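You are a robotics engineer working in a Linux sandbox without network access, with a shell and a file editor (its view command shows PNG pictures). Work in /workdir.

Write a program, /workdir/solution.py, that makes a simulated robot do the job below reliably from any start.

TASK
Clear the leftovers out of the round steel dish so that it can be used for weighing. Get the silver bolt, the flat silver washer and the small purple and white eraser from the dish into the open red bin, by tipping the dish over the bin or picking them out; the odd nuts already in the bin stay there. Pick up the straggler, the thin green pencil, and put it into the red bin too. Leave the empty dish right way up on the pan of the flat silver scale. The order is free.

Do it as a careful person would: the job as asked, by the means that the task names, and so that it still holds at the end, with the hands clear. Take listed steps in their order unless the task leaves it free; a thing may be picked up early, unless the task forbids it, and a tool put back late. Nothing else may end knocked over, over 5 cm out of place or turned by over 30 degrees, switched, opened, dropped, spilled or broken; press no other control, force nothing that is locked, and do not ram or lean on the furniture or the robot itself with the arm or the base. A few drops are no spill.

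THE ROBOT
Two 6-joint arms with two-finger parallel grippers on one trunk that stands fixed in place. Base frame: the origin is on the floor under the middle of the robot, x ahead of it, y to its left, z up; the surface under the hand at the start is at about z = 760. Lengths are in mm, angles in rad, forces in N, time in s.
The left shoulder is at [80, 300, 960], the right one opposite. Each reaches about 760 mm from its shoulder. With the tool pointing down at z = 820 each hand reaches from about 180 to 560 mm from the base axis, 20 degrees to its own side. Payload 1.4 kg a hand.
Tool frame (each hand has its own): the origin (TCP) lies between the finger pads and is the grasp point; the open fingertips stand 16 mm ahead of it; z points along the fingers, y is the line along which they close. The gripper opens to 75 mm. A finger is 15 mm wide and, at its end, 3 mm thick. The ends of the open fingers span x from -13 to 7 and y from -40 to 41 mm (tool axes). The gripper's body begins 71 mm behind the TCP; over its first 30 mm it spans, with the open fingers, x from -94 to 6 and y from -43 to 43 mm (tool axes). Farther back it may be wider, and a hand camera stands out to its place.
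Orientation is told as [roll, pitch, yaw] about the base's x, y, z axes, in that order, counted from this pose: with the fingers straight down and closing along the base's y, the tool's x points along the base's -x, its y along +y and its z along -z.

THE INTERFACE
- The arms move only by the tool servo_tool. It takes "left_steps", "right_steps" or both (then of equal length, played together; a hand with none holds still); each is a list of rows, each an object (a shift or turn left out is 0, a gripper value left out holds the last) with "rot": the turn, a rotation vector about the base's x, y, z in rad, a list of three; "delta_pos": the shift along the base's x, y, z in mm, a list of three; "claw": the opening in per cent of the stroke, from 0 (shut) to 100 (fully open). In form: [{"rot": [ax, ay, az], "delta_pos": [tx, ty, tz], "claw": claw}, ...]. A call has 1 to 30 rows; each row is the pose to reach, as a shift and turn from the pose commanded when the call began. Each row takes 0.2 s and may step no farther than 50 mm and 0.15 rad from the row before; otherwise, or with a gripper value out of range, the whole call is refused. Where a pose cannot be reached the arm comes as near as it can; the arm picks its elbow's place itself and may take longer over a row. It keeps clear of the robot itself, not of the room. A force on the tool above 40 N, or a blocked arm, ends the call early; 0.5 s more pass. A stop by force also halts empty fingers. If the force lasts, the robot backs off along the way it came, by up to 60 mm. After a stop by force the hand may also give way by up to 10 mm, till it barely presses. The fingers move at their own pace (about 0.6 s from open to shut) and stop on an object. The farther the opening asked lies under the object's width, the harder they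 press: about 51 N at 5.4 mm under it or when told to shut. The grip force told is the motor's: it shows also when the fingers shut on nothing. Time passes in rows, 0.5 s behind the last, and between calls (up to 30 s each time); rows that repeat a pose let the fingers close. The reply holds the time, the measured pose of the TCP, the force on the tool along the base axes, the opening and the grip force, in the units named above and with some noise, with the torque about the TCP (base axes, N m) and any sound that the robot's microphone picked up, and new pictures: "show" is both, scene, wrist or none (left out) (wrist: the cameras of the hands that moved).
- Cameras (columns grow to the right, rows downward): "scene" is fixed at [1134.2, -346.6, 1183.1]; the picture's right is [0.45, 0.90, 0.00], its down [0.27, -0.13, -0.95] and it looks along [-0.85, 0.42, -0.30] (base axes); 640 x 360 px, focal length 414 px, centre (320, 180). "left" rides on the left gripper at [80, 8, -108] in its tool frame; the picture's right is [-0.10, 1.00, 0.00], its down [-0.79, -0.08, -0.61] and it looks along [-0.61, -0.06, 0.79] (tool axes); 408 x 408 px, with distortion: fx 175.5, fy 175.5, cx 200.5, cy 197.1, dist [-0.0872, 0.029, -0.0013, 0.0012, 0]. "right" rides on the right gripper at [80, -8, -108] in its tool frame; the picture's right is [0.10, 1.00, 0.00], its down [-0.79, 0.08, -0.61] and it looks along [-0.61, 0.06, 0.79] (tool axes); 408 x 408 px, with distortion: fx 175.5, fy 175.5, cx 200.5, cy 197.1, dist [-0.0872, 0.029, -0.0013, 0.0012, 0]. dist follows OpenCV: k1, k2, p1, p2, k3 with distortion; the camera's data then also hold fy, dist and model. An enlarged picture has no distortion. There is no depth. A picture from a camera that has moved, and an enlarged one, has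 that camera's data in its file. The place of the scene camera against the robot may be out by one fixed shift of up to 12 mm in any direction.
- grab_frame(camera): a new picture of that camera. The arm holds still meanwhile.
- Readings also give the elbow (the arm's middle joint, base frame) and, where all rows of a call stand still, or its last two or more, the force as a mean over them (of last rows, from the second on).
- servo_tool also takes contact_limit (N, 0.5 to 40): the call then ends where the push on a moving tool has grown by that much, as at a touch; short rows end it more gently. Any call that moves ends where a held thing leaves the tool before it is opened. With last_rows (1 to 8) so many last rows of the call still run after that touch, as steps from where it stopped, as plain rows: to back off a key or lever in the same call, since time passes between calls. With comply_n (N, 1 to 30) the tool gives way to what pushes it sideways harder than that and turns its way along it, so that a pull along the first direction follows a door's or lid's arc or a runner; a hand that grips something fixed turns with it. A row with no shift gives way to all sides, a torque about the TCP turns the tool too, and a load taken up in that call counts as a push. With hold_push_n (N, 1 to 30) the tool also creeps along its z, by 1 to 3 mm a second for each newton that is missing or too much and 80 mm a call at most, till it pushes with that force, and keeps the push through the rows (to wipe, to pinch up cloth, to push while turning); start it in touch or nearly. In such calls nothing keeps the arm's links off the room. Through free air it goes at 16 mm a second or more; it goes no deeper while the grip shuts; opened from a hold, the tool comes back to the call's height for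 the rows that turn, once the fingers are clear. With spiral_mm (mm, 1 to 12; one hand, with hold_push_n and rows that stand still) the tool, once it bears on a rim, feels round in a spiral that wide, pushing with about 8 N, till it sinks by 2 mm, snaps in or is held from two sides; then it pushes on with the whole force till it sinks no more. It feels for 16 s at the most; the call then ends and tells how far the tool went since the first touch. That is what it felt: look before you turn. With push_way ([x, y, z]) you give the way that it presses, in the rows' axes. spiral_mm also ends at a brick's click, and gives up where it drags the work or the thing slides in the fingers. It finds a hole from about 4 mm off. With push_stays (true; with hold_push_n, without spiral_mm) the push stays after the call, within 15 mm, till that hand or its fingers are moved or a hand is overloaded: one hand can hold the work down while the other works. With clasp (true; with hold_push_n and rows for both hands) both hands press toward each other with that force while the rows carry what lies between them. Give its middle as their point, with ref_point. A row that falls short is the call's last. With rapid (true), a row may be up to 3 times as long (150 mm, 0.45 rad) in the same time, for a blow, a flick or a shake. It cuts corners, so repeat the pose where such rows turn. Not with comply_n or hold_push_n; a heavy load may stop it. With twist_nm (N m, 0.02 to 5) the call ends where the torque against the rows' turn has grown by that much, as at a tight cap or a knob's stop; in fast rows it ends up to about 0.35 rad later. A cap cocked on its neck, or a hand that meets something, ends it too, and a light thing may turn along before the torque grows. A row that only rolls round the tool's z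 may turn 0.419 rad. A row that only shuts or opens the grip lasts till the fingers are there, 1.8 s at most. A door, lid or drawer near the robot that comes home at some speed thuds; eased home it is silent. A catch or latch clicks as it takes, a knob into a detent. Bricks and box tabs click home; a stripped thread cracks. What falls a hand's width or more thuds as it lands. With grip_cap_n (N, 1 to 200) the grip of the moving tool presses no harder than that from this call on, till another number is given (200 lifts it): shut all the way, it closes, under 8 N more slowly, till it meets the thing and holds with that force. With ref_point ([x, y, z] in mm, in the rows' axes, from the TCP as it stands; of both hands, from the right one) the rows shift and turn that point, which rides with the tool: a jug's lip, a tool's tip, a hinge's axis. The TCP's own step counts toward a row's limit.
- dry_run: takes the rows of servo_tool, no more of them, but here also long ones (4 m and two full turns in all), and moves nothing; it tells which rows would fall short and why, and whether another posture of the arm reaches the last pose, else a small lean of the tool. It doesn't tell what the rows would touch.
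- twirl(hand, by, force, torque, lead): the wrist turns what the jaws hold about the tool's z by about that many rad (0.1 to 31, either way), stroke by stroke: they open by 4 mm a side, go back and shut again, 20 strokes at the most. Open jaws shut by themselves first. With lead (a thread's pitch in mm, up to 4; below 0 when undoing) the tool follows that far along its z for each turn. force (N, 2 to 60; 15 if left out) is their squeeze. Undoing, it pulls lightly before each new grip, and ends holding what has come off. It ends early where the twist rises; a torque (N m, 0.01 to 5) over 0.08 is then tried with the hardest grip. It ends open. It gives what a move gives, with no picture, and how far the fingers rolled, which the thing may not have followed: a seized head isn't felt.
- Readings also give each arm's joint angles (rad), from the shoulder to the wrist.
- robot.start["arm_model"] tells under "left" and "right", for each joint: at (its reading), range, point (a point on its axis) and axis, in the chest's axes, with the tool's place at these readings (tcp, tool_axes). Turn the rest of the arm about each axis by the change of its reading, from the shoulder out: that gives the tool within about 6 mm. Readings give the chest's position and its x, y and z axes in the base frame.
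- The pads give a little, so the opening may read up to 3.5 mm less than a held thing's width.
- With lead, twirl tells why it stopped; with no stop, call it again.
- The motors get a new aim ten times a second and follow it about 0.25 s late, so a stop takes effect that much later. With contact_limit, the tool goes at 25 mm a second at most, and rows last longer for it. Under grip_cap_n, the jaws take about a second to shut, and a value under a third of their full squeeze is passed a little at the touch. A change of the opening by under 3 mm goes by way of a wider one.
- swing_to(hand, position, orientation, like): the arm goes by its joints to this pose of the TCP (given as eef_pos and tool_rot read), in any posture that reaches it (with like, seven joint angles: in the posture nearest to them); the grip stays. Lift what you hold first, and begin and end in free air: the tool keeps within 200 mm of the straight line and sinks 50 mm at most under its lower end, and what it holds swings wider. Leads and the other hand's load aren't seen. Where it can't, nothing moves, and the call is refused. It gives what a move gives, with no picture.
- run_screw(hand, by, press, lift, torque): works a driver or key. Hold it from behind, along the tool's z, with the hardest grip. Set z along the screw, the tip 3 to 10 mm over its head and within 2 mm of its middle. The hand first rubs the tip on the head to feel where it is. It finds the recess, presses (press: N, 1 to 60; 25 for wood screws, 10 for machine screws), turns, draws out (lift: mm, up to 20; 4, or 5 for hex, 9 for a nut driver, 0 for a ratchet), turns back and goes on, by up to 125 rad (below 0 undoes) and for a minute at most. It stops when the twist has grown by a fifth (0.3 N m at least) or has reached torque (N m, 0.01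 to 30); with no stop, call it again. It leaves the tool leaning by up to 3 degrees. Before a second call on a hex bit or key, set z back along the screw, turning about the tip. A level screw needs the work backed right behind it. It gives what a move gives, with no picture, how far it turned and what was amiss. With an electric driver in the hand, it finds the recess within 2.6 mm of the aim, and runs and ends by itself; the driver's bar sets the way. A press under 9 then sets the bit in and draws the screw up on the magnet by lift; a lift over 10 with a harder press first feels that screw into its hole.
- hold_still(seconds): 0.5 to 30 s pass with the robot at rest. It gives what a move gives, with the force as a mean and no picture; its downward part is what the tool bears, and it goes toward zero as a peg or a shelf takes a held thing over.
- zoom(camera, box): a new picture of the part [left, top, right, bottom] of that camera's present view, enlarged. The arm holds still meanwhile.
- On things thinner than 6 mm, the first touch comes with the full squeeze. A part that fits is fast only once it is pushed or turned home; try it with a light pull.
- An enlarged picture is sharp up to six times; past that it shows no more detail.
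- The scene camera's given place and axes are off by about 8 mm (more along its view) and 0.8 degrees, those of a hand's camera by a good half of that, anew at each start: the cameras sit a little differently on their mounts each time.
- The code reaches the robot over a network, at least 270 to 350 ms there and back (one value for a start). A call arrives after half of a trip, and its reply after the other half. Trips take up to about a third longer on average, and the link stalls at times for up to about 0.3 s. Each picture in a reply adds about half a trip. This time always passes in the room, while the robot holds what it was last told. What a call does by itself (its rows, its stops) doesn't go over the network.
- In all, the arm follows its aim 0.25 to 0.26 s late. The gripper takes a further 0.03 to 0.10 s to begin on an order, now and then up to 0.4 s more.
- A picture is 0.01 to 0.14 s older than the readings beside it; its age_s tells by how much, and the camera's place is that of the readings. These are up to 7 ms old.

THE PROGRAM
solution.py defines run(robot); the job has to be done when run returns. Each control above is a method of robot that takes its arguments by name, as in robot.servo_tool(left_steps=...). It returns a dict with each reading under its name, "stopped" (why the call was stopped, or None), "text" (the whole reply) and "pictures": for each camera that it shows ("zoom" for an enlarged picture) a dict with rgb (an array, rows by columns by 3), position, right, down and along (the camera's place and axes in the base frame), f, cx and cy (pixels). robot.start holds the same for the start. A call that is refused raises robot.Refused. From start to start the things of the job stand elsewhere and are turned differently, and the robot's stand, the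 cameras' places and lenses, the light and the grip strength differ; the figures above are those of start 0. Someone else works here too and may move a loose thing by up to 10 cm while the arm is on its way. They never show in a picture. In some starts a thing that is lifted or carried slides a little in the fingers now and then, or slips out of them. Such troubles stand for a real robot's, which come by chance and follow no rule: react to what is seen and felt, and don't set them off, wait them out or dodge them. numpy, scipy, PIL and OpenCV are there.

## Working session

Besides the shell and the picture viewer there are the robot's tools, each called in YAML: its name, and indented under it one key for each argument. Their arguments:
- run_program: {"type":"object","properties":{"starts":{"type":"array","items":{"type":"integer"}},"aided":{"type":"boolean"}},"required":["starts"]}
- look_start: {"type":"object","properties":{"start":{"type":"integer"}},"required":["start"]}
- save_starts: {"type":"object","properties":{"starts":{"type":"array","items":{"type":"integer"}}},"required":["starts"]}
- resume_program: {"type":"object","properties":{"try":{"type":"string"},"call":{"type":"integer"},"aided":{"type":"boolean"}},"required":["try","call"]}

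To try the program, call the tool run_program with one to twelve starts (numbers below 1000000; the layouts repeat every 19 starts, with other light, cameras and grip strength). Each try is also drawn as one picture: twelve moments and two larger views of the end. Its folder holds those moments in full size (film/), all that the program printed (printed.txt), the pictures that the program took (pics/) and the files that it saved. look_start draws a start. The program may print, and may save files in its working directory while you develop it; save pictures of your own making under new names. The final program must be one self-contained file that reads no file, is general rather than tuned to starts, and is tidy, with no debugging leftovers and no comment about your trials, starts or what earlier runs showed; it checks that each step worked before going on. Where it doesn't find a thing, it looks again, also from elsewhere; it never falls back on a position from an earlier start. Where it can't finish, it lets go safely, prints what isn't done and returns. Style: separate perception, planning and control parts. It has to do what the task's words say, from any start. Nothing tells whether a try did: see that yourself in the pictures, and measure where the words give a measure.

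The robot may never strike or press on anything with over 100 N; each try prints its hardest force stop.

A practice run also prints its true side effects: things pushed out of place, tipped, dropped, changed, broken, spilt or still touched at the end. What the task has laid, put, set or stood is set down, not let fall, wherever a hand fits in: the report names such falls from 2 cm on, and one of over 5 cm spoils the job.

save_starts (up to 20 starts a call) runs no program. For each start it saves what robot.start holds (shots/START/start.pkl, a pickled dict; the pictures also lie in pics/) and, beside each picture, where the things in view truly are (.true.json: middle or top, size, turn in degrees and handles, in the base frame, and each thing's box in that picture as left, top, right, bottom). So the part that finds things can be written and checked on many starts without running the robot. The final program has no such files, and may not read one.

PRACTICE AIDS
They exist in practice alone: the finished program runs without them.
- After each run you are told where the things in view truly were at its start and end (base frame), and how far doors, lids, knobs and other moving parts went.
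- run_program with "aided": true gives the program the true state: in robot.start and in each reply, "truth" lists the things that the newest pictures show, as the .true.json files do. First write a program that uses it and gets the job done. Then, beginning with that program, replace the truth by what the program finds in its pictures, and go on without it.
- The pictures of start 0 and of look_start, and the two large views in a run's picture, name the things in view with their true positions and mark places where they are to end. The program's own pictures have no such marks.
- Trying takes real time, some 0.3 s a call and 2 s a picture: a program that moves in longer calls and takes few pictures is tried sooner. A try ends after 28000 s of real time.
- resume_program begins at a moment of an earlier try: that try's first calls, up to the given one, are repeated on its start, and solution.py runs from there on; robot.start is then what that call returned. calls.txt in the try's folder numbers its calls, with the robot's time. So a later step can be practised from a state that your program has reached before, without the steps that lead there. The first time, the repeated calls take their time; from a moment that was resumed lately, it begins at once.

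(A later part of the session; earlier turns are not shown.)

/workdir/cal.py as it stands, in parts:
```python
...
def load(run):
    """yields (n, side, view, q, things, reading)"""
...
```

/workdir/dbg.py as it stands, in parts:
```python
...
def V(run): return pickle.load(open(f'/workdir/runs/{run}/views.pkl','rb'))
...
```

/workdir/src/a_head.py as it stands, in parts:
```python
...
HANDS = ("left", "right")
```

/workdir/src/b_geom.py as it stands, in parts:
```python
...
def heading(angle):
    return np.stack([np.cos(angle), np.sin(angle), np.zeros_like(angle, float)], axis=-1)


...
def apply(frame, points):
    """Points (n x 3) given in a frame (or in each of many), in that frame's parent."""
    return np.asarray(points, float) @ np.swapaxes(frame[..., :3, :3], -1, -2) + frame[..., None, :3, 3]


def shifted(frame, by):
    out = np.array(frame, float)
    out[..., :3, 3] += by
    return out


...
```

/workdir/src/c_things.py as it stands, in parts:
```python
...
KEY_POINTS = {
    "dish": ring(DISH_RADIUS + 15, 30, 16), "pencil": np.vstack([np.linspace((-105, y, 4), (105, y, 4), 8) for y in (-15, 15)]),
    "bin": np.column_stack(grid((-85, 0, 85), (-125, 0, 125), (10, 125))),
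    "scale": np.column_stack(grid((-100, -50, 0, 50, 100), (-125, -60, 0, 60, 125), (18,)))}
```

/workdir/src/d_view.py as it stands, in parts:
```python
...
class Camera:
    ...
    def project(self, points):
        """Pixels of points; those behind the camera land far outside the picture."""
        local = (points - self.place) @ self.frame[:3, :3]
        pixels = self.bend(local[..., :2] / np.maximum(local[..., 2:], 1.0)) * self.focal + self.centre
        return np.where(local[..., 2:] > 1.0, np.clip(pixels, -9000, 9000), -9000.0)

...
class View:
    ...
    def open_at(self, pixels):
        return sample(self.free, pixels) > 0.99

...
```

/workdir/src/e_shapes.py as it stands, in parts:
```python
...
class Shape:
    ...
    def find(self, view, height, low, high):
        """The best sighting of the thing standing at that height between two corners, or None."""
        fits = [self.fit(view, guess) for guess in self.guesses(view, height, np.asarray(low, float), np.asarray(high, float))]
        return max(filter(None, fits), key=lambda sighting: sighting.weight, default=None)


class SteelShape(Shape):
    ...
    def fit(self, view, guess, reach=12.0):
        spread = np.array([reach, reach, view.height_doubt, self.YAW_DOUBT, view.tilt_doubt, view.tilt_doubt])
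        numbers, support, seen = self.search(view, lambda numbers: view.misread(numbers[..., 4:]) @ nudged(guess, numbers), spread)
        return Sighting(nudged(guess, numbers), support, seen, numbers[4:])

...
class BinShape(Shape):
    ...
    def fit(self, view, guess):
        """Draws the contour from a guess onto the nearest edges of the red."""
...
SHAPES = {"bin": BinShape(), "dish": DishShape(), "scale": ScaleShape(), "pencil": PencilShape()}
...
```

```bash
cd /workdir && cat lib.py tr.py vv.py dbg.py cal.py t19.py pm.sh; ls; ls runs
```

```text
import glob
for _f in sorted(glob.glob('/workdir/src/[a-y]_*.py')):
    exec(compile(open(_f).read(), _f, 'exec'))
import json,pickle,sys,glob
def truth(i):
    d={}
    out=[]
    for c in ('scene','left','right'):
        for t in json.load(open(f'shots/{i}/pics/000_{c}.true.json'))['things']:
            k=(t['name'],tuple(t.get('centre',t.get('top'))))
            if k not in d: d[k]=t
    return list(d.values())
def start(i): return pickle.load(open(f'shots/{i}/start.pkl','rb'))
if __name__=='__main__':
  for i in map(int,sys.argv[1:]):
    s=start(i)
    print('==',i,s['left_eef_pos'],s['right_eef_pos'],s['chest position'],s['pictures']['scene']['position'],s['pictures']['scene']['f'])
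    for t in truth(i):
        if t['name'] in('park button','console power switch','kitchen scale tare button'): continue
        print('  ',t['name'],[int(x) for x in t.get('centre',t.get('top'))],[int(x) for x in t.get('size',[])],t.get('yaw'),t.get('tilt') or '',t.get('foot_top_z',''))
import cv2,numpy as np,pickle,sys
def sheet(ims,cols,name,size=None):
    size=size or (ims[0].shape[1],ims[0].shape[0])
    ims=[cv2.resize(i,size,interpolation=cv2.INTER_AREA) for i in ims]
    while len(ims)%cols: ims.append(ims[0]*0)
    cv2.imwrite(name,np.vstack([np.hstack(ims[j:j+cols]) for j in range(0,len(ims),cols)])[:,:,::-1])
def L(d): return pickle.load(open(f'/workdir/runs/{d}/log.pkl','rb'))
import functools
@functools.lru_cache(3)
def L(d):
    l=pickle.load(open(f'/workdir/runs/{d}/log.pkl','rb')); cur={}; out=[]
    for n,k,r in l:
        cur={**cur,**r}; out.append((n,k,cur))
    return out
from lib import *
from vv import *
import t4
np.set_printoptions(precision=2,suppress=True,linewidth=200)
NAMES={'dish':'steel parts dish','bin':'parts bin','scale':'kitchen scale','pencil':'pencil'}
def V(run): return pickle.load(open(f'/workdir/runs/{run}/views.pkl','rb'))
def pic(l,n): 
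    ps=l[n][2]['pictures']; k=list(ps)[0]; return k,ps[k]
def rp(r,h): return pose(r[h+'_eef_pos'],Rotation.from_euler('xyz',r[h+'_tool_rot']).as_matrix()@TOOL_DOWN)
def shot(run,n,rows=300):
    l=L(run); c,p=pic(l,n); im=p['rgb'].copy()
    for m,name,cf,sg in V(run):
        if m==n and sg:
            f=sg[0]
            if c in HANDS:
                piv=rp(l[n][2],c)[:3,3]; sp=turn(-sg[3]); f=pose(piv-sp@piv,sp)@f
            t4.draw(im,Camera.of(p).at(cf),{name:f})
    im=im[:rows]; cv2.putText(im,f'{run[-7:]}:{n}',(3,12),0,.45,(255,255,0)); return im
def show(items,cols=4,name='v/a.png',rows=260): sheet([shot(r,n,rows) for r,n in items],cols,name)
from dbg import *
class FL:
    def __init__(s,r): s.reading=r
def load(run):
    """yields (n, side, view, q, things, reading)"""
    l=L(run); link=FL(l[0][2]); hands={h:Hand(link,h) for h in HANDS}; eyes=Eyes(link,hands); T={}
    for n,(name,k,r) in enumerate(l):
        link.reading=r
        for c,p in r['pictures'].items():
            if c in HANDS and n: eyes.learn_mount(hands[c],p)
    out=[]
    for n,(name,k,r) in enumerate(l):
        link.reading=r
        for t in r.get('truth',[]): T[t['name']]=t
        for c,p in r['pictures'].items():
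            if c in HANDS:
                th={}
                for nm,tn in NAMES.items():
                    t=T.get(tn)
                    if t and t['tilt']<2 and t['foot_top_z'][0]<780: th[nm]=flat_pose(*t['centre'][:2],t['foot_top_z'][0],np.radians(t['yaw']))
                out.append(dict(n=n,side=c,view=eyes.view_of(c,p),q=hands[c].angles,th=th,width=hands[c].width,arm=hands[c].arm,pic=p))
    return out
def nudged(frame,x,pivot):
    spin=turn(x[:3]); return pose(spin@(frame[:3,3]-pivot)+pivot+x[3:],spin@frame[:3,:3])
def matches(d,cam,reach,names=('bin','dish','scale')):
    v=d['view']; c0=v.camera; v.camera=cam; M=[]
    for n in names:
        if n in d['th'] and np.linalg.norm(d['th'][n][:3,3]-cam.place)<560 and not(n=='dish' and 1<d['width']<10):
            m=SHAPES[n].match(v,d['th'][n],reach)
            if m: M.append((apply(d['th'][n],SHAPES[n].outline.points[m[0]]),m[1],m[2],m[3]))
    v.camera=c0
    return [np.concatenate(a) for a in zip(*M)] if M else None
def bundle(D,model,prior,reaches=(12,12,8,8,6,4,3,3,2)):
    x=np.zeros(len(prior))
    for reach in reaches:
        Ms=[(d,m) for d in D for m in [matches(d,model(d,x),reach)] if m]
        f=lambda x: np.concatenate([m[3]*np.sum((model(d,x).project(m[0])-m[1])*m[2],1) for d,m in Ms]+[x/prior*1.5])
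        x=least_squares(f,x,loss='cauchy',f_scale=max(.7,reach/4),x_scale=prior,max_nfev=6).x
    return x
def joint_model(d,x):
    v=d['view']; arm=d['arm']; mount=inverse(v.tool)@v.camera.frame
    tool=arm.forward(d['q']+x[:6])
    return v.camera.at(tool@pose(x[9:12],np.eye(3))@mount@pose(axes=turn(x[6:9])))
PRIOR=np.array([.02,.02,.02,.05,.05,.05,.01,.01,.01,2,2,2])
if __name__=='__main__':
  np.set_printoptions(precision=1,suppress=True,linewidth=200)
  for run in sys.argv[1:]:
    D=[d for d in load(run) if d['side']=='left' and d['n']]
    x=bundle(D,joint_model,PRIOR); print(run,'dq',np.degrees(x[:6]),'mount',np.degrees(x[6:9]),x[9:])
    ims=[]
    for d in D:
        cam=joint_model(d,x); piv=d['view'].pivot
        y=bundle([d],lambda d,y:cam.at(nudged(cam.frame,y,piv)),np.array([.02]*3+[8]*3),(5,4,3,2))
        m=matches(d,cam.at(nudged(cam.frame,y,piv)),2)
        e=d['arm'].forward(d['q']+x[:6]); t=d['view'].tool
        print('  %2d w%2.0f q'%(d['n'],d['width']),np.degrees(d['q']).round(0),'model',e[:3,3]-t[:3,3],np.degrees(turn_vector(e[:3,:3]@t[:3,:3].T)),'rest',y[3:],np.degrees(y[:3]),m and len(m[0]))
        ims.append(t4.draw(d['pic']['rgb'].copy(),cam,d['th'])[:260])
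    sheet(ims,4,f'v/c{run[-2:]}.png')
from cal import *
from tr import *
import time
def err(sg,t,name):
    if sg is None: return np.array([0,0,99,99,99,99.])
    y=0 if name=='dish' else np.degrees(wrap(yaw_of(sg.frame)-yaw_of(t)))
    if name=='pencil': y=(y+90)%180-90
    return np.array([sg.weight,sg.seen,*(sg.frame-t)[:3,3],y])
def rep(name,E,lab):
    E=np.array(E); print(name,'n',len(E),'w min/med %.2f %.2f'%(E[:,0].min(),np.median(E[:,0])),'rms',np.sqrt(np.mean(E[:,2:]**2,0)).round(1))
    for e,l in zip(E,lab):
        if np.hypot(*e[2:4])>lim or abs(e[5])>5 or e[0]<.45: print('    ',l,e.round(2))
if 'scene' in sys.argv:
  lim=30;R={n:[] for n in SHAPES}
  for i in range(38):
    s=start(i); link=FL(s); hands={h:Hand(link,h) for h in HANDS}; v=Eyes(link,hands).view_of('scene',s['pictures']['scene']); T={t['name']:t for t in truth(i)}
    for n,S in SHAPES.items():
        t=T[NAMES[n]]; R[n].append(err(S.find(v,760,(-100,-500),(750,720)),flat_pose(*t['centre'][:2],760,np.radians(t['yaw'])),n))
  for n in R: rep(n,R[n],range(38))
if 'hand' in sys.argv:
  lim=18;R={n:[] for n in SHAPES}; lab={n:[] for n in SHAPES}
  for run in ['007_start0']+['008_start%d'%i for i in range(1,13)]:
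    vs={n:name for n,name,cf,sg in V(run)}
    for d in load(run):
        n=vs.get(d['n'])
        if n in('bin','scale','pencil') and n in d['th']:
            t=d['th'][n]; R[n].append(err(SHAPES[n].find(d['view'],760,t[:2,3]-130,t[:2,3]+130),t,n)); lab[n].append('%s:%d'%(run[9:],d['n']))
  for n in R:
    if R[n]: rep(n,R[n],lab[n])
#!/bin/bash
# pm.sh EVENTS first last : mock on two cores
export OMP_NUM_THREADS=1 OPENBLAS_NUM_THREADS=1
python mock.py -e $1 $(seq $2 2 $3) > v/m1.txt 2>&1 & python mock.py -e $1 $(seq $(($2+1)) 2 $3) > v/m2.txt 2>&1; wait; cat v/m1.txt v/m2.txt
__pycache__
build.py
cal.py
dbg.py
dev.py
devtail.py
dishfits.pkl
ex.py
lib.py
mock.py
pics
pm.sh
runs
shots
solution.py
src
start0
t1.py
t10.py
t11.py
t12.py
t13.py
t14.py
t15.py
t16.py
t17.py
t18.py
t19.py
t2.py
t20.py
t21.py
t22.py
t23.py
t24.py
t25.py
t26.py
t3.py
t4.py
t5.py
t6.py
t7.py
t8.py
t9.py
tr.py
v
vv.py
002_start7
003_start0
004_start1
004_start12
004_start5
005_start0
007_start0
008_start1
008_start10
008_start11
008_start12
008_start2
008_start3
008_start4
008_start5
008_start6
008_start7
008_start8
008_start9
009_start12
009_start2
009_start8
009_start9
010_start12
010_start2
010_start8
010_start9
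```

```bash
cd /workdir && cat mock.py; cat runs/010_start8/out.txt
```

```text
"""mock.py [-v] [-e EVENTS] starts... : logic test with true poses instead of pictures"""
from lib import *
from tr import *
import traceback,time
NAMES={'dish':'steel parts dish','bin':'parts bin','scale':'kitchen scale','pencil':'pencil'}
class Refused(Exception): pass
class Mock:
    Refused=Refused
    def __init__(s,i,events,seed):
        s.start=start(i); s.rnd=np.random.default_rng(seed); T={t['name']:t for t in truth(i)}; s.ev=set(events); s.t=0; s.log=[]
        s.T={n:flat_pose(*T[tn]['centre'][:2],760,np.radians(T[tn]['yaw'])) for n,tn in NAMES.items()}
        class L: reading=s.start
        s.H={h:Hand(L,h) for h in HANDS}; s.tool={h:s.H[h].tool for h in HANDS}; s.cmd=dict(s.tool); s.w={h:75. for h in HANDS}; s.held={h:None for h in HANDS}
        s.cam={h:inverse(s.tool[h])@Camera.of(s.start['pictures'][h]).frame for h in HANDS}; s.full=True; s.worst=99
    def inside(s,n,p,size): return np.all(np.abs(apply(inverse(s.T[n]),p[None])[0,:2])<size[:2]/2)
    def level(s,p): return 778 if s.inside('scale',p,SCALE_SIZE) else 764 if s.inside('bin',p,BIN_SIZE) else 760
    def drop(s,h):
        n=s.held[h][0]; s.held[h]=None; f=s.T[n]; z=s.level(f[:3,3])
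        if f[2,3]-z>15: s.log.append('fall %s %.0f'%(n,f[2,3]-z))
        s.T[n]=flat_pose(*f[:2,3],z,yaw_of(f))
    def servo_tool(s,**k):
        (key,rows),=[x for x in k.items() if x[0].endswith('steps')]; h=key[:-6]; c0=s.cmd[h]; stopped=None; assert len(rows)<=30
        for r in rows:
            s.t+=.2; c=pose(c0[:3,3]+r['delta_pos'],turn(r['rot'])@c0[:3,:3]); d,a=gap(c,s.cmd[h]); assert d<=50 and a<=.15; s.cmd[h]=c; arm=s.H[h].arm
            if arm.slack(arm.inverse(c))<-.02: s.log.append('unreachable')
            if s.held[h]:
                n,g=s.held[h]; b=moved_balls(c@inverse(g),THING_BALLS[n]); c=shifted(c,UP*max(0,s.level(b[:,:3].mean(0))-(b[:,2]-b[:,3]).min())); s.T[n]=c@inverse(g)
                if n=='dish' and s.T[n][2,2]<0 and s.full:
                    lip=apply(s.T[n],ring(74,42,36)); s.full=False
                    if not s.inside('bin',lip[lip[:,2].argmin()],BIN_SIZE-40): s.log.append('SPILL')
                if 'slip'+n in s.ev and s.T[n][2,3]>790: s.ev.remove('slip'+n); s.drop(h); s.w[h]=0; stopped='the held thing left the tool'; s.tool[h]=s.cmd[h]=c; break
                if 'swing'+n in s.ev and s.T[n][2,3]>830: s.ev.remove('swing'+n); s.held[h]=(n,g@pose(axes=turn((0,s.rnd.choice([-.35,.35]),0))))
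            else:
                tip=apply(c,[(0,0,16)])[0]; dd=s.T['dish']; lv=dd[2,3]+17 if np.linalg.norm((tip-dd[:3,3])[:2])<74 else s.level(tip)
                c=shifted(c,UP*max(0,lv-tip[2]))
            s.tool[h]=c
            if 'claw' in r:
                w=r['claw']*.75; tip=apply(c,[(0,0,16)])[0]
                if w>10 and s.held[h]: s.drop(h)
                if w==0 and s.w[h]>10:
                    p=apply(inverse(s.T['pencil']),tip[None])[0]; d=apply(inverse(s.T['dish']),tip[None])[0]
                    n='pencil' if abs(p[0])<80 and abs(p[1])<12 and p[2]<6 else 'dish' if abs(np.hypot(*d[:2])-64)<12 and d[2]<35 else None
                    if n=='dish': s.T[n]=s.T[n]@flat_pose(0,0,0,np.arctan2(d[1],d[0]))
                    s.held[h]=n and (n,inverse(s.T[n])@c)
                s.w[h]=4. if s.held[h] else w
            for n in s.T:
                if 'move'+n in s.ev and np.linalg.norm((c-s.T[n])[:3,3])<(260 if n=='bin' and s.held[h] else 0 if n=='bin' else 140):
                    s.ev.remove('move'+n); R={'bin':125,'dish':78,'scale':125,'pencil':35}
                    for _ in range(300):
                        f=shifted(s.T[n],heading(s.rnd.uniform(0,7))*s.rnd.uniform(40,100))
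                        if all(np.linalg.norm((f-s.T[m])[:2,3])>min(R[n]+R[m],np.linalg.norm((s.T[n]-s.T[m])[:2,3])) for m in s.T if m!=n): s.T[n]=f; break
        s.t+=.9; return s.read(stopped)
    def read(s,stopped=None):
        r={'stopped':stopped,'time':s.t,'text':''}
        for h in HANDS: r.update({h+'_eef_pos':s.tool[h][:3,3],h+'_tool_rot':Rotation.from_matrix(s.tool[h][:3,:3]@TOOL_DOWN).as_euler('xyz'),h+'_grip_width':s.w[h]})
        return r
    def grab_frame(s,camera):
        p=dict(s.start['pictures'][camera]); s.t+=.5
        if camera in HANDS: f=s.tool[camera]@s.cam[camera]; p.update(position=f[:3,3],right=f[:3,0],down=f[:3,1],along=f[:3,2])
        return {'pictures':{camera:p}}
def patch(M):
    for n,S in SHAPES.items():
        def see(view,n=n):
            seen=view.open_at(view.camera.project(apply(M.T[n],KEY_POINTS[n]))).mean()
            if view.tool is None and 'blind'+n in M.ev or seen<.15 or any(x and x[0]==n for x in M.held.values()) and M.T[n][2,3]>775: return None
            return Sighting(shifted(M.T[n],M.rnd.normal(size=3)*(10 if view.tool is None else 2)*np.array([1,1,0])),1.,min(1,seen*1.5))
        S.find=lambda view,h,lo,hi,see=see,n=n: see(view) if np.all(M.T[n][:2,3]>np.subtract(lo,40)) and np.all(M.T[n][:2,3]<np.add(hi,40)) else None
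        S.fit=lambda view,g,reach=0,see=see,n=n: (see(view) if np.linalg.norm((g-M.T[n])[:2,3])<25 else None) or Sighting(g,.1,1)
    D,B=SHAPES['dish'],SHAPES['bin']
    D.fit_held=lambda view,g:([x[1] for x in M.held.values() if x][0],1.)
    D.contents=lambda view,f: apply(f,np.repeat([(45,0,14),(-40,0,14)],500,0))[:1000*M.full]
    B.shows_inside=lambda view,f,mask:300*M.inside('bin',M.T['pencil'][:3,3],BIN_SIZE); B.overlap=lambda view,f,*a: 1-np.linalg.norm((f-M.T['bin'])[:2,3])/100
import lib
lib.mount_error=lambda *a:None; THING_WEIGHTS["dish"]=0; Hand.FRICTION*=0
V='-v' in sys.argv; ev=sys.argv[sys.argv.index('-e')+1].split(',') if '-e' in sys.argv else []
def tr_(job,what,*a):
    if what=='SETBACK': M.log.append(str(a[0]))
    if V and what not in('spot','held','down'): print('  %.0f'%M.t,what,*[np.round(x,2) if isinstance(x,(float,np.ndarray)) else x for x in a])
lib.trace=tr_; lib.print=lambda *a: M.log.append(a[0]) if not a[0].startswith('setback') else 0
for i in [int(a) for a in sys.argv[1:] if a.isdigit()]:
    M=Mock(i%19,ev,i); patch(M); t0=time.time()
    try: run(M)
    except Exception: M.log.append(traceback.format_exc()[-420:])
    off=np.linalg.norm(M.T['dish'][:3,3]-apply(M.T['scale'],SCALE_PAN[None])[0]); ok=off<20 and not M.full and M.inside('bin',M.T['pencil'][:3,3],BIN_SIZE)
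    print(i,'ok' if ok else 'FAIL','%.0fs/%.0f'%(M.t,time.time()-t0),[(k,len(list(g))) for k,g in itertools.groupby(M.log)] or '',flush=True)
  5  10.5 spot bin [504. 302. 757.] yaw -146 w0.39 s0.94 tilt [-0.6 -0.4] | err [ 3. 11. -2.] 1
  5  10.5 spot dish [537.  74. 755.] yaw 0 w1.01 s1.00 tilt [-0.7 -0.4] | err [ 1. 14. -5.] 0
  5  10.5 spot scale [ 519. -234.  762.] yaw -90 w1.09 s1.00 tilt [-0.7  0.1] | err [3. 6. 2.] -0
  5  10.5 spot pencil [630. -64. 760.] yaw 172 w0.98 s1.00 tilt [-0. -0.] | err [ 2. 22.  0.] -180
  7  23.0 spot bin [502. 301. 765.] yaw -149 w0.64 s0.97 tilt [-0.8  5.1] | err [ 1. 10.  6.] -2
  9  27.5 spot pencil [ 656. -115.  760.] yaw -11 w0.82 s1.00 tilt [-0. -0.] | err [ 28. -29.   0.] -3
  9  27.5 pencil plan -inf
 11  30.5 spot scale [ 520. -257.  765.] yaw -92 w0.74 s0.86 tilt [5.9 0.1] | err [  4. -17.   5.] -2
 13  38.1 spot bin [502. 301. 766.] yaw -149 w0.62 s0.98 tilt [-1.   5.2] | err [ 1. 10.  7.] -2
 15  41.6 spot dish [545.  56. 775.] yaw 0 w0.95 s1.00 tilt [1.4 2. ] | err [ 9. -4. 15.] 0
 15  41.6 contents 1895
 15  41.6 dish plan -2.91
 18  51.8 spot dish [531.  39. 780.] yaw 0 w0.84 s1.00 tilt [1.1 3.7] | err [ -5. -21.  20.] 0
 18  51.8 spot dish [531.  40. 783.] yaw 0 w0.79 s1.00 tilt [5.1 2.6] | err [ -5. -20.  23.] 0
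 20  54.6 spot dish [531.  39. 783.] yaw 0 w0.87 s1.00 tilt [4.8 2.2] | err [ -5. -21.  23.] 0
 20  54.6 spot dish [533.  39. 780.] yaw 0 w0.86 s1.00 tilt [4.7 3. ] | err [ -3. -21.  20.] 0
 23  58.9 spot dish [531.  43. 777.] yaw 0 w0.90 s0.98 tilt [1.8 4.8] | err [ -5. -17.  17.] 0
 23  58.9 spot dish [531.  43. 778.] yaw 0 w0.89 s0.99 tilt [1.8 4.2] | err [ -5. -17.  18.] 0
 26  65.7 down dish [ 3.14 -4.   -2.11] s dish[536, 60, 781] y-90.0 t0
 28  69.2 shut dish 4.9
 29  71.7 hold dish 4.9
 30  71.7 held 1.02 r66 h23 [ 3.  1. -1.] lean 49 s dish[528, 61, 839] y-90.0 t3
 30  71.7 pour -0.99
 31  78.3 hold dish 4.9
 32  78.3 held 0.89 r69 h26 [1. 1. 1.] lean 50 s dish[456, 378, 942] y-127.0 t26
 33  78.3 spot bin [505. 285. 771.] yaw -146 w0.25 s0.63 tilt [-3.3  6.1] | err [ 4. -6. 12.] 1
 33  78.3 confirm bin 0.63
    35 85.1 heard: thud
    36 87.6 heard: thud, thud
 38  91.7 poured
 40  97.7 hold dish 4.9
 41  97.7 held 0.87 r75 h28 [-0.  0.  1.] lean 51 s dish[458, 379, 940] y-127.0 t25
 41  97.7 place -0.38
 43 106.3 hold dish 4.9
 44 106.3 held 1.02 r74 h28 [ 1.  0. -1.] lean 51 s dish[537, -219, 827] y-161.0 t7
 45 106.3 spot scale [ 501. -273.  779.] yaw -96 w0.48 s0.71 tilt [1.4 1.3] | err [-15. -33.  19.] -6
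 45 106.3 confirm scale False
 45 106.3 place -0.39
 48 113.7 met 18.53
 53 121.9 spot scale [ 517. -289.  772.] yaw -90 w0.69 s1.00 tilt [-1.4  1.4] | err [  1. -49.  12.] -0
 55 128.7 spot scale [ 500. -267.  765.] yaw -91 w0.75 s0.99 tilt [6.7 1.8] | err [-16. -27.   5.] -1
 55 128.7 spot dish [ 553. -283.  774.] yaw 0 w0.72 s1.00 tilt [-0.7 -2.8] | err [ 12. -60.  -4.] 0
 55 128.7 off pan [ 34.88 -15.39  -8.9 ]
 57 133.8 spot dish [ 544. -264.  768.] yaw 0 w0.57 s1.00 tilt [ 1.3 -1.1] | err [  3. -41. -10.] 0
 59 137.2 spot dish [ 529. -297.  772.] yaw 0 w0.59 s1.00 tilt [-1.9  4.9] | err [-12. -74.  -6.] 0
 65 158.0 spot dish [ 540. -259.  784.] yaw 0 w0.61 s1.00 tilt [-3.9  6.7] | err [ -1. -36.   6.] 0
 68 167.3 spot dish [ 583. -397.  776.] yaw 0 w0.61 s1.00 tilt [ 3.4 -3.6] | err [  42. -174.   -2.] 0
 70 171.6 spot dish [226.  40. 755.] yaw 0 w0.62 s0.79 tilt [1.9 3.9] | err [-315.  263.  -23.] 0
 72 175.7 spot dish [298. 217. 746.] yaw 0 w0.79 s0.71 tilt [-1.8  1.2] | err [-243.  440.  -32.] 0
 74 179.7 spot dish [222. 132. 768.] yaw 0 w0.46 s0.84 tilt [-1.4  2. ] | err [-319.  355.  -10.] 0
 76 184.2 spot dish [329. 213. 753.] yaw 0 w0.34 s1.00 tilt [-0.6 -3.8] | err [-212.  436.  -25.] 0
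 78 189.3 spot dish [237. 374. 747.] yaw 0 w0.50 s0.70 tilt [-1.9  1.8] | err [-304.  597.  -31.] 0
 80 193.4 spot dish [ 69. 455. 738.] yaw 0 w0.52 s1.00 tilt [-5.8  0.2] | err [-472.  678.  -40.] 0
 83 201.9 spot dish [ 545. -224.  763.] yaw 0 w0.59 s0.61 tilt [-1.7 -1.2] | err [  4.  -1. -15.] 0
 85 205.8 spot dish [ 555. -241.  750.] yaw 0 w0.73 s0.88 tilt [ 2.5 -0.6] | err [ 14. -18. -28.] 0
 89 219.8 spot dish [ 544. -252.  781.] yaw 0 w0.62 s1.00 tilt [-1.6  4.4] | err [  3. -29.   3.] 0
 91 222.8 spot dish [ 541. -256.  774.] yaw 0 w0.67 s1.00 tilt [-2.2  4.5] | err [ -0. -33.  -4.] 0
 95 237.0 spot dish [ 225. -371.  748.] yaw 0 w0.64 s0.89 tilt [3.6 1.7] | err [-316. -148.  -30.] 0
 97 241.3 spot dish [  52. -478.  757.] yaw 0 w0.57 s0.70 tilt [-1.3  3.5] | err [-489. -255.  -21.] 0
 97 241.3 SETBACK the dish was not found
 99 247.6 spot scale [ 517. -253.  755.] yaw -93 w1.10 s1.00 tilt [0.8 3.2] | err [  1. -13.  -5.] -3
101 251.5 spot dish [ 554. -234.  784.] yaw 0 w0.95 s1.00 tilt [-0.2 -0.9] | err [ 13. -11.   6.] 0
101 251.5 contents 0
101 251.5 dish plan -0.75
103 258.1 spot dish [ 545. -213.  777.] yaw 0 w0.84 s0.98 tilt [1.7 2.6] | err [ 4. 10. -1.] 0
103 258.1 spot dish [ 546. -213.  778.] yaw 0 w0.81 s0.98 tilt [1.9 2. ] | err [ 5. 10.  0.] 0
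105 261.0 spot dish [ 536. -212.  776.] yaw 0 w0.85 s1.00 tilt [1.3 4.7] | err [-5. 11. -2.] 0
105 261.0 spot dish [ 544. -210.  777.] yaw 0 w0.82 s1.00 tilt [2.2 1.8] | err [ 3. 13. -1.] 0
107 264.0 spot dish [ 537. -219.  781.] yaw 0 w0.85 s0.93 tilt [-1.7  3.3] | err [-4.  4.  3.] 0
107 264.0 spot dish [ 538. -219.  779.] yaw 0 w0.80 s0.93 tilt [-1.1  3.5] | err [-3.  4.  1.] 0
110 267.9 spot dish [ 537. -216.  784.] yaw 0 w0.86 s0.87 tilt [-1.2  2.7] | err [-4.  7.  6.] 0
110 267.9 spot dish [ 538. -218.  781.] yaw 0 w0.86 s0.90 tilt [-1.   3.6] | err [-3.  5.  3.] 0
116 278.4 down dish [ 0.29  0.84 -6.55] s dish[541, -223, 799] y-163.0 t0
118 282.1 shut dish 2.7
119 284.5 hold dish 2.7
120 284.5 held 0.97 r65 h17 [-0. -4. -3.] lean 16 s dish[543, -224, 864] y-161.0 t1
120 284.5 place -0.86
121 287.8 hold dish 2.7
122 287.8 held 0.96 r65 h18 [ 0. -0.  1.] lean 15 s dish[537, -256, 837] y180.0 t3
123 287.8 spot scale [ 521. -232.  757.] yaw -92 w0.43 s0.36 tilt [-0.3  0.7] | err [ 5.  8. -3.] -2
123 287.8 confirm scale False
123 287.8 place -0.79
125 294.1 met 6.05
130 304.0 spot scale [ 517. -244.  767.] yaw -93 w0.92 s1.00 tilt [-0.8  4.1] | err [ 1. -4.  7.] -3
130 304.0 spot dish [ 539. -258.  793.] yaw 0 w0.89 s1.00 tilt [0.9 2.7] | err [ 3. -0. 15.] 0
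130 304.0 off pan [  3.35 -13.62   8.55]
132 308.3 spot dish [ 536. -255.  789.] yaw 0 w0.90 s1.00 tilt [0.9 3.4] | err [-0.  3. 11.] 0
132 308.3 contents 96
135 318.3 spot bin [502. 299. 766.] yaw -149 w0.56 s1.00 tilt [-1.1  5. ] | err [1. 8. 6.] -2
137 323.5 spot pencil [ 658. -113.  760.] yaw -11 w0.70 s1.00 tilt [-0. -0.] | err [ 30. -27.   0.] -3
137 323.5 pencil plan -inf
142 339.8 spot pencil [643. -71. 760.] yaw -9 w0.92 s1.00 tilt [-0. -0.] | err [15. 15.  0.] -1
142 339.8 pencil relay right -0.24
144 345.6 spot pencil [665. -75. 760.] yaw -11 w0.72 s1.00 tilt [-0. -0.] | err [37. 11.  0.] -3
146 347.6 spot pencil [661. -78. 760.] yaw -11 w0.72 s1.00 tilt [-0. -0.] | err [33.  8.  0.] -3
148 350.0 spot pencil [673. -82. 760.] yaw -11 w0.53 s1.00 tilt [-0. -0.] | err [45.  4.  0.] -3
150 351.9 spot pencil [669. -80. 760.] yaw -11 w0.53 s1.00 tilt [-0. -0.] | err [41.  6.  0.] -3
153 357.6 down pencil [-0.58  1.34 15.14] pencil[628, -86, 764] y-8.0 t0
   !!! MOVED pencil[628, -86, 764] y-8.0 t0 pencil[629, -83, 764] y-7.0 t14
155 361.2 shut pencil 5.3
156 361.2 spot pencil [622. -70. 779.] yaw -13 w0.71 s0.50 tilt [-0. -0.] | err [-7. 13. 19.] -6
157 363.8 hold pencil 5.3
157 363.8 place -0.0
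158 366.1 hold pencil 5.4
158 366.1 place -0.0
   !!! MOVED pencil[559, 44, 782] y25.0 t16 pencil[561, 46, 764] y25.0 t17
162 372.4 met 4.2
   !!! MOVED pencil[561, 46, 764] y25.0 t17 pencil[563, 47, 768] y25.0 t17
   !!! MOVED pencil[563, 47, 768] y25.0 t17 pencil[563, 47, 764] y25.0 t18
170 394.7 spot pencil [573.   9. 760.] yaw 22 w0.93 s1.00 tilt [-0. -0.] | err [ 10. -38.   0.] -3
172 401.2 spot pencil [590.  31. 760.] yaw 24 w0.82 s1.00 tilt [-0. -0.] | err [ 27. -16.   0.] -1
174 403.1 spot pencil [590.  33. 760.] yaw 24 w0.80 s1.00 tilt [-0. -0.] | err [ 27. -14.   0.] -1
176 405.5 spot pencil [602.  43. 760.] yaw 24 w0.60 s1.00 tilt [-0. -0.] | err [39. -4.  0.] -1
178 407.5 spot pencil [599.  42. 760.] yaw 24 w0.60 s1.00 tilt [-0. -0.] | err [36. -5.  0.] -1
182 414.5 down pencil [ 0.8  -0.62 14.64] pencil[563, 47, 764] y25.0 t18
   !!! MOVED pencil[563, 47, 764] y25.0 t18 pencil[566, 42, 764] y24.0 t21
184 418.0 shut pencil 5.6
185 418.0 spot pencil [549.  16. 780.] yaw 23 w0.57 s0.50 tilt [-0. -0.] | err [-17. -26.  20.] -1
186 420.6 hold pencil 5.6
186 420.6 into bin -1.8
188 424.9 spot bin [504. 283. 768.] yaw -148 w0.67 s0.68 tilt [-0.2  6.2] | err [ 3. -8.  8.] -1
190 429.3 spot bin [509. 279. 770.] yaw -147 w0.71 s0.87 tilt [1.1 3.7] | err [  8. -12.  10.] -0
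190 429.3 into bin -1.8
193 435.4 spot bin [502. 292. 771.] yaw -148 w0.60 s0.50 tilt [-0.2  7.1] | err [ 1.  1. 11.] -1
193 435.4 confirm bin 0.75
196 442.7 met 0.36
202 455.8 spot bin [505. 297. 768.] yaw -148 w0.57 s0.89 tilt [-1.4  5.2] | err [4. 7. 8.] -1
202 455.8 in bin 151 170
real 761 cpu 52 ['bolt[543, 193, 769] y-140.0 t172', 'ts bin[501, 290, 822] y-147.0 t0', 'eraser[556, 273, 770] y59.0 t0', 'washer[438, 284, 765] y-137.0 t180', 'pencil[511, 272, 778] y-56.0 t19', 's dish[536, -258, 799] y-180.0 t0', ' scale[516, -240, 769] y-90.0 t0']
```

```bash
cd /workdir; cat t17.py | head -40; sed -n 1,30p t4.py
```

```text
from cal import *
import time
S=SHAPES['dish']; ims=[]
for run in ['007_start0']+['008_start%d'%i for i in (2,3,4,5,6,7,8,9,10,11,12)]:
    vs={n for n,name,cf,sg in V(run) if name=='dish'}; o=''; first=True; last=None
    for d in load(run):
        if d['n'] in vs and 'dish' in d['th']:
            v=d['view']; t=d['th']['dish']; far=v.camera.place[2]-760>200 and abs(v.tool[2,2])>.75
            t0=time.time(); sg=S.find(v,t[2,3],t[:2,3]-130,t[:2,3]+130) if far else S.fit(v,t)
            w=S.fit(v,shifted(t,(50,-40,0)))
            print(run[9:],d['n'],'far' if far else 'hov','w%.2f s%.2f'%(sg.weight,sg.seen),(sg.frame-t)[:3,3].round(0),np.degrees(sg.tilt[:2]).round(1),'wrong w%.2f'%w.weight,(w.frame-t)[:2,3].round(0),'%.1f'%(time.time()-t0))
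            if far:
                x,y=np.meshgrid(np.arange(-80,80,1.),np.arange(-80,80,1.)); P=apply(sg.seeming(v),np.stack([x,-y,x*0+14],-1).reshape(-1,3)).reshape(160,160,3)
                ims.append(np.clip(sample(v.rgb,v.camera.project(P)),0,255).astype(np.uint8))
sheet(ims,8,'v/a.png')
from t2 import *
from vv import *
def rrect(w,l,r,z,n=8):
    P=[]
    for k,(sx,sy) in enumerate(((1,1),(-1,1),(-1,-1),(1,-1))):
        P.append(np.array([sx*(w/2-r),sy*(l/2-r),z])+r*heading(k*np.pi/2+np.linspace(0,np.pi/2,n)))
    P=np.vstack(P); return np.vstack([P,P[:1]])
def dense(P,step=4):
    return np.vstack([np.linspace(a,b,int(np.linalg.norm(b-a)/step)+2)[:-1] for a,b in zip(P[:-1],P[1:])])
def draw(im,cam,th,k=1):
    x,y,z=BIN_SIZE/(2,2,1)
    L={'dish':[ring(74,42,90),ring(61,13,50)],'scale':[dense(rrect(170,220,18,18))],'pencil':[dense(np.array([[-86,0,4],[86,0,4.]]))],
       'bin':[dense(np.array(p,float)) for p in ([(-x,-y,0),(-x,-y,z),(-x,y,z),(x,y,z),(x,-y,z),(x,-y,0),(x,y,0),(-x,y,0),(-x,-y,0),(x,-y,0)],[(-x,-y,62),(x,-y,62)])]}
    for n,f in th.items():
        if f is None or n not in L: continue
        for P in L[n]:
            for u in cam.project(apply(f,P)): cv2.circle(im,tuple(np.round((u+.5)*k-.5).astype(int).tolist()),0 if k<2 else 1,(0,255,255),-1)
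    return im
if __name__=='__main__':
    ims=[]
    for i in (1,12):
        th,T=things(i); l=L(f'004_start{i}')
        ps=[p for n,k,r in l for c,p in r['pictures'].items() if c in HANDS and n!='start']
        for j in (1,2,3,4,7,9): ims.append(draw(ps[j]['rgb'].copy(),Camera.of(ps[j]),th)[:300])
    sheet(ims,4,'v/a.png')
```

```bash
cd /workdir && cat runs/010_start9/out.txt | cut -c1-170 | sed -n 1,75p
```

```text
  5  10.4 spot bin [449. 385. 750.] yaw 89 w0.90 s1.00 tilt [0.1 0.8] | err [-1. -6. -9.] 0
  5  10.4 spot dish [526. 175. 754.] yaw 0 w0.95 s1.00 tilt [0.3 0.6] | err [ 6. -7. -6.] 0
  5  10.4 spot scale [ 509. -126.  747.] yaw -89 w1.06 s1.00 tilt [0.3 0.5] | err [  9.  -8. -13.] 1
  5  10.4 spot pencil [520.  14. 760.] yaw 157 w1.00 s1.00 tilt [-0. -0.] | err [ 32. -21.   0.] 1
  7  22.5 spot bin [444. 388. 764.] yaw 88 w0.76 s0.97 tilt [-2.3  2.1] | err [-6. -3.  4.] -1
  9  27.2 spot pencil [491.  27. 760.] yaw 155 w0.98 s1.00 tilt [-0. -0.] | err [ 3. -8.  0.] -1
  9  27.2 pencil plan -0.73
 11  34.2 spot pencil [492.  27. 760.] yaw 155 w0.96 s1.00 tilt [-0. -0.] | err [ 4. -8.  0.] -1
   !!! MOVED pencil[488, 35, 764] y156.0 t0 pencil[550, 40, 764] y153.0 t0
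   !!! MOVED pencil[550, 40, 764] y153.0 t0 pencil[566, 41, 764] y154.0 t0
 13  36.8 spot pencil [568.  34. 760.] yaw 154 w0.57 s0.50 tilt [-0. -0.] | err [ 2. -7.  0.] -0
 13  36.8 SETBACK the pencil has moved
 17  45.5 spot bin [450. 396. 769.] yaw 88 w0.74 s1.00 tilt [-0.3  3.3] | err [0. 5. 9.] -1
 19  49.8 spot pencil [574.  27. 760.] yaw 153 w0.93 s1.00 tilt [-0. -0.] | err [  8. -14.   0.] -1
 19  49.8 pencil plan -1.46
 21  57.0 spot pencil [572.  35. 760.] yaw 153 w0.67 s0.50 tilt [-0. -0.] | err [ 6. -6.  0.] -1
 23  59.5 spot pencil [579.  29. 760.] yaw 153 w0.89 s1.00 tilt [-0. -0.] | err [ 13. -12.   0.] -1
 25  61.4 spot pencil [579.  28. 760.] yaw 153 w0.87 s1.00 tilt [-0. -0.] | err [ 13. -13.   0.] -1
 28  67.6 down pencil [-0.17 -1.04  5.16] pencil[566, 41, 764] y154.0 t0
 30  71.2 shut pencil 6.0
 31  71.2 spot pencil [564.  37. 768.] yaw 153 w0.54 s0.50 tilt [-0. -0.] | err [-3. -6.  8.] -0
 32  74.3 hold pencil 6.0
 32  74.3 into bin -inf
 32  74.3 SETBACK the hand does not fit into the bin
 34  78.6 place -inf
 34  78.6 SETBACK the left hand cannot set the pencil down there
 34  78.6 place -inf
 34  78.6 SETBACK the left hand cannot set the pencil down there
 34  78.6 place -inf
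 34  78.6 SETBACK the left hand cannot set the pencil down there
 34  78.6 place -inf
 34  78.6 SETBACK the left hand cannot set the pencil down there
 34  78.6 place -inf
 34  78.6 SETBACK the left hand cannot set the pencil down there
 34  78.6 place -inf
 34  78.6 SETBACK the left hand cannot set the pencil down there
 34  78.6 place -inf
 34  78.6 SETBACK the left hand cannot set the pencil down there
 34  78.6 place -inf
 34  78.6 SETBACK the left hand cannot set the pencil down there
 34  78.6 place -inf
 34  78.6 SETBACK the left hand cannot set the pencil down there
 34  78.6 place -inf
 34  78.6 SETBACK the left hand cannot set the pencil down there
 34  78.6 place -inf
 34  78.6 SETBACK the left hand cannot set the pencil down there
 34  78.6 place -inf
 34  78.6 SETBACK the left hand cannot set the pencil down there
 34  78.6 place -inf
 34  78.6 SETBACK the left hand cannot set the pencil down there
 34  78.6 place -inf
 34  78.6 SETBACK the left hand cannot set the pencil down there
Traceback (most recent call last):
  File "solution.py", line 1783, in run
    try: _run(_Rec(robot))
         ~~~~^^^^^^^^^^^^^
  File "solution.py", line 1740, in run
    Job(robot).do()
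    ~~~~~~~~~~~~~^^
  File "solution.py", line 1732, in do
    if not self.in_bin(self.things["pencil"]):
                       ~~~~~~~~~~~^^^^^^^^^^
KeyError: 'pencil'

real 121 cpu 13 ['bolt[555, 182, 783] y-90.0 t0', 'ts bin[450, 391, 822] y89.0 t0', 'eraser[487, 182, 780] y-90.0 t0', 'washer[523, 182, 775] y-90.0 t0', 'pencil[572, 41,
```

```bash
cd /workdir && cat > t27.py <<'EOF'
"""cache of hand views with truth, and a many-start wide fit as reference"""
from cal import *
import multiprocessing as mp
RUNS=['007_start0']+['008_start%d'%i for i in range(1,13)]+['010_start%d'%i for i in (2,8,9,12)]
def work(run):
    vs={}
    for n,name,cf,sg in V(run): vs.setdefault(n,set()).add(name)
    out=[]
    for d in load(run):
        for name in vs.get(d['n'],()):
            if name in d['th'] and name!='pencil':
                v=d['view']; t=d['th'][name]; v.height_doubt,v.tilt_doubt=13.,.06
                if v.open_at(v.camera.project(apply(t,KEY_POINTS[name]))).mean()<.4: continue
                S=SHAPES[name]; best=None
                if name=='bin': best=S.find(v,760,t[:2,3]-130,t[:2,3]+130)
                else:
                    r=np.random.default_rng(0)
                    for k in range(8):
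                        sg=S.fit(v,shifted(t,r.normal(size=3)*(10,10,8)+(0,0,8)))
                        if best is None or sg.weight>best.weight: best=sg
                if best: out.append((run,d['n'],d['side'],name,d['q'],best.weight,best.seen,(best.frame-t)[:3,3],best.tilt[:2],d['width']))
    return out
if __name__=='__main__':
    with mp.Pool(2) as p: R=sum(p.map(work,RUNS,1),[])
    pickle.dump(R,open('ref.pkl','wb'))
EOF
OMP_NUM_THREADS=1 OPENBLAS_NUM_THREADS=1 timeout 570 python t27.py; cat > t28.py <<'EOF'
from cal import *
R=pickle.load(open('ref.pkl','rb'))
G={'bin':.5,'dish':.8,'scale':.8}
for run in sorted({r[0] for r in R}):
  for side in HANDS:
    o=''
    for r in R:
        if r[0]==run and r[2]==side and r[5]>G[r[3]] and r[6]>.7:
            q=r[4]; t=np.degrees(r[8]); o+=' %s%.0f/%.0f/%.0f'%(r[3][0],t@heading(q[0]+np.pi/2)[:2],t@heading(q[0])[:2],r[7][2])
    if o: print(run[2:3],run[9:],side[0],o[:230])
EOF
python t28.py
```

```text
7 0 l  b-2/-1/8 b-2/-1/9 b-2/-1/7 s-1/-3/1 d-2/2/14 d-3/-1/3 d-2/-1/4 d-1/1/-6 b-3/-3/-5
8 1 l  b-3/-0/6
8 10 l  b-2/1/-0 s-2/1/2 d-1/-1/0
8 11 l  b-2/-1/-1 b-2/-2/1 s-1/1/4 d-2/4/12 d2/-1/4 d2/-0/5 d-2/-1/7 b-2/-2/-0
8 12 l  b-0/0/9 s1/0/5 d3/-2/-1 d2/0/5 d3/2/8 b-1/0/7
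8 2 l  b-1/-0/6 b-1/-3/2 b-2/-0/4 s-0/-0/10 d-4/3/17 d1/-1/5 d1/-1/5
8 3 l  b-5/-2/-2 b-4/-1/-6 b-2/-1/-2 s-4/-1/-1 d-4/3/-3 d-2/1/-10
8 4 l  b1/1/2 b3/1/11 b1/0/7 s1/-0/-4 d2/-1/-4 d1/2/8 d3/2/6 d3/2/6 d3/4/4 d1/4/10 b4/2/3
8 5 l  b-2/-3/-10 b-2/-4/-7 b-2/-3/-9 s-2/-3/3 d-0/1/-11 d-1/-2/-9
8 6 l  b2/2/6 b3/-0/4 b3/1/5 s3/1/6 d-2/4/13 d6/2/3 d1/0/6 d1/1/7 d3/4/6 b0/-0/7
8 7 l  b-1/-2/5 b-2/-2/5 b-2/-2/4 s-3/0/-6 d-1/-2/-0 d-2/-1/3 d-2/-2/3 d-1/3/-4 b-2/3/13
8 8 l  b6/1/7 s8/-1/15 d7/2/12 d7/0/15 d4/-0/17 d6/1/21
8 9 l  b3/-2/5 b2/0/4 b3/-2/6 s3/-1/10 d1/1/8 d2/-1/10 d2/-1/10 d2/-2/10 d2/-1/9
0 12 l  b-1/1/-1 s1/0/6 b0/1/2 d0/3/4 d-1/-1/2 d2/-0/4 s1/0/8 s-1/1/12 d1/2/13 b-3/2/15 b0/-1/7
0 2 l  b1/-2/-2 b-2/0/4 s-0/-1/2 b-1/-1/1 d-2/1/-3 d1/-2/8 d1/-2/7 s1/1/10 d3/1/-9 s3/-0/-1 d-0/1/-3 b0/-0/-1
0 8 l  b5/1/6 s7/0/16 b5/1/6 d6/2/11 d5/1/21 d5/1/21 d5/-2/17 d7/-1/23 s7/-1/18 d7/1/28 d8/0/-4 d5/2/2 d8/3/11 b5/0/7 b1/3/22 b4/0/10 b6/-0/8
0 8 r  s3/2/2 d0/1/8 d1/2/2 d3/3/0 d4/-0/3 d5/0/3 d4/2/14 s4/0/7 d7/2/10
0 9 l  b3/-1/4 b3/-1/8
```

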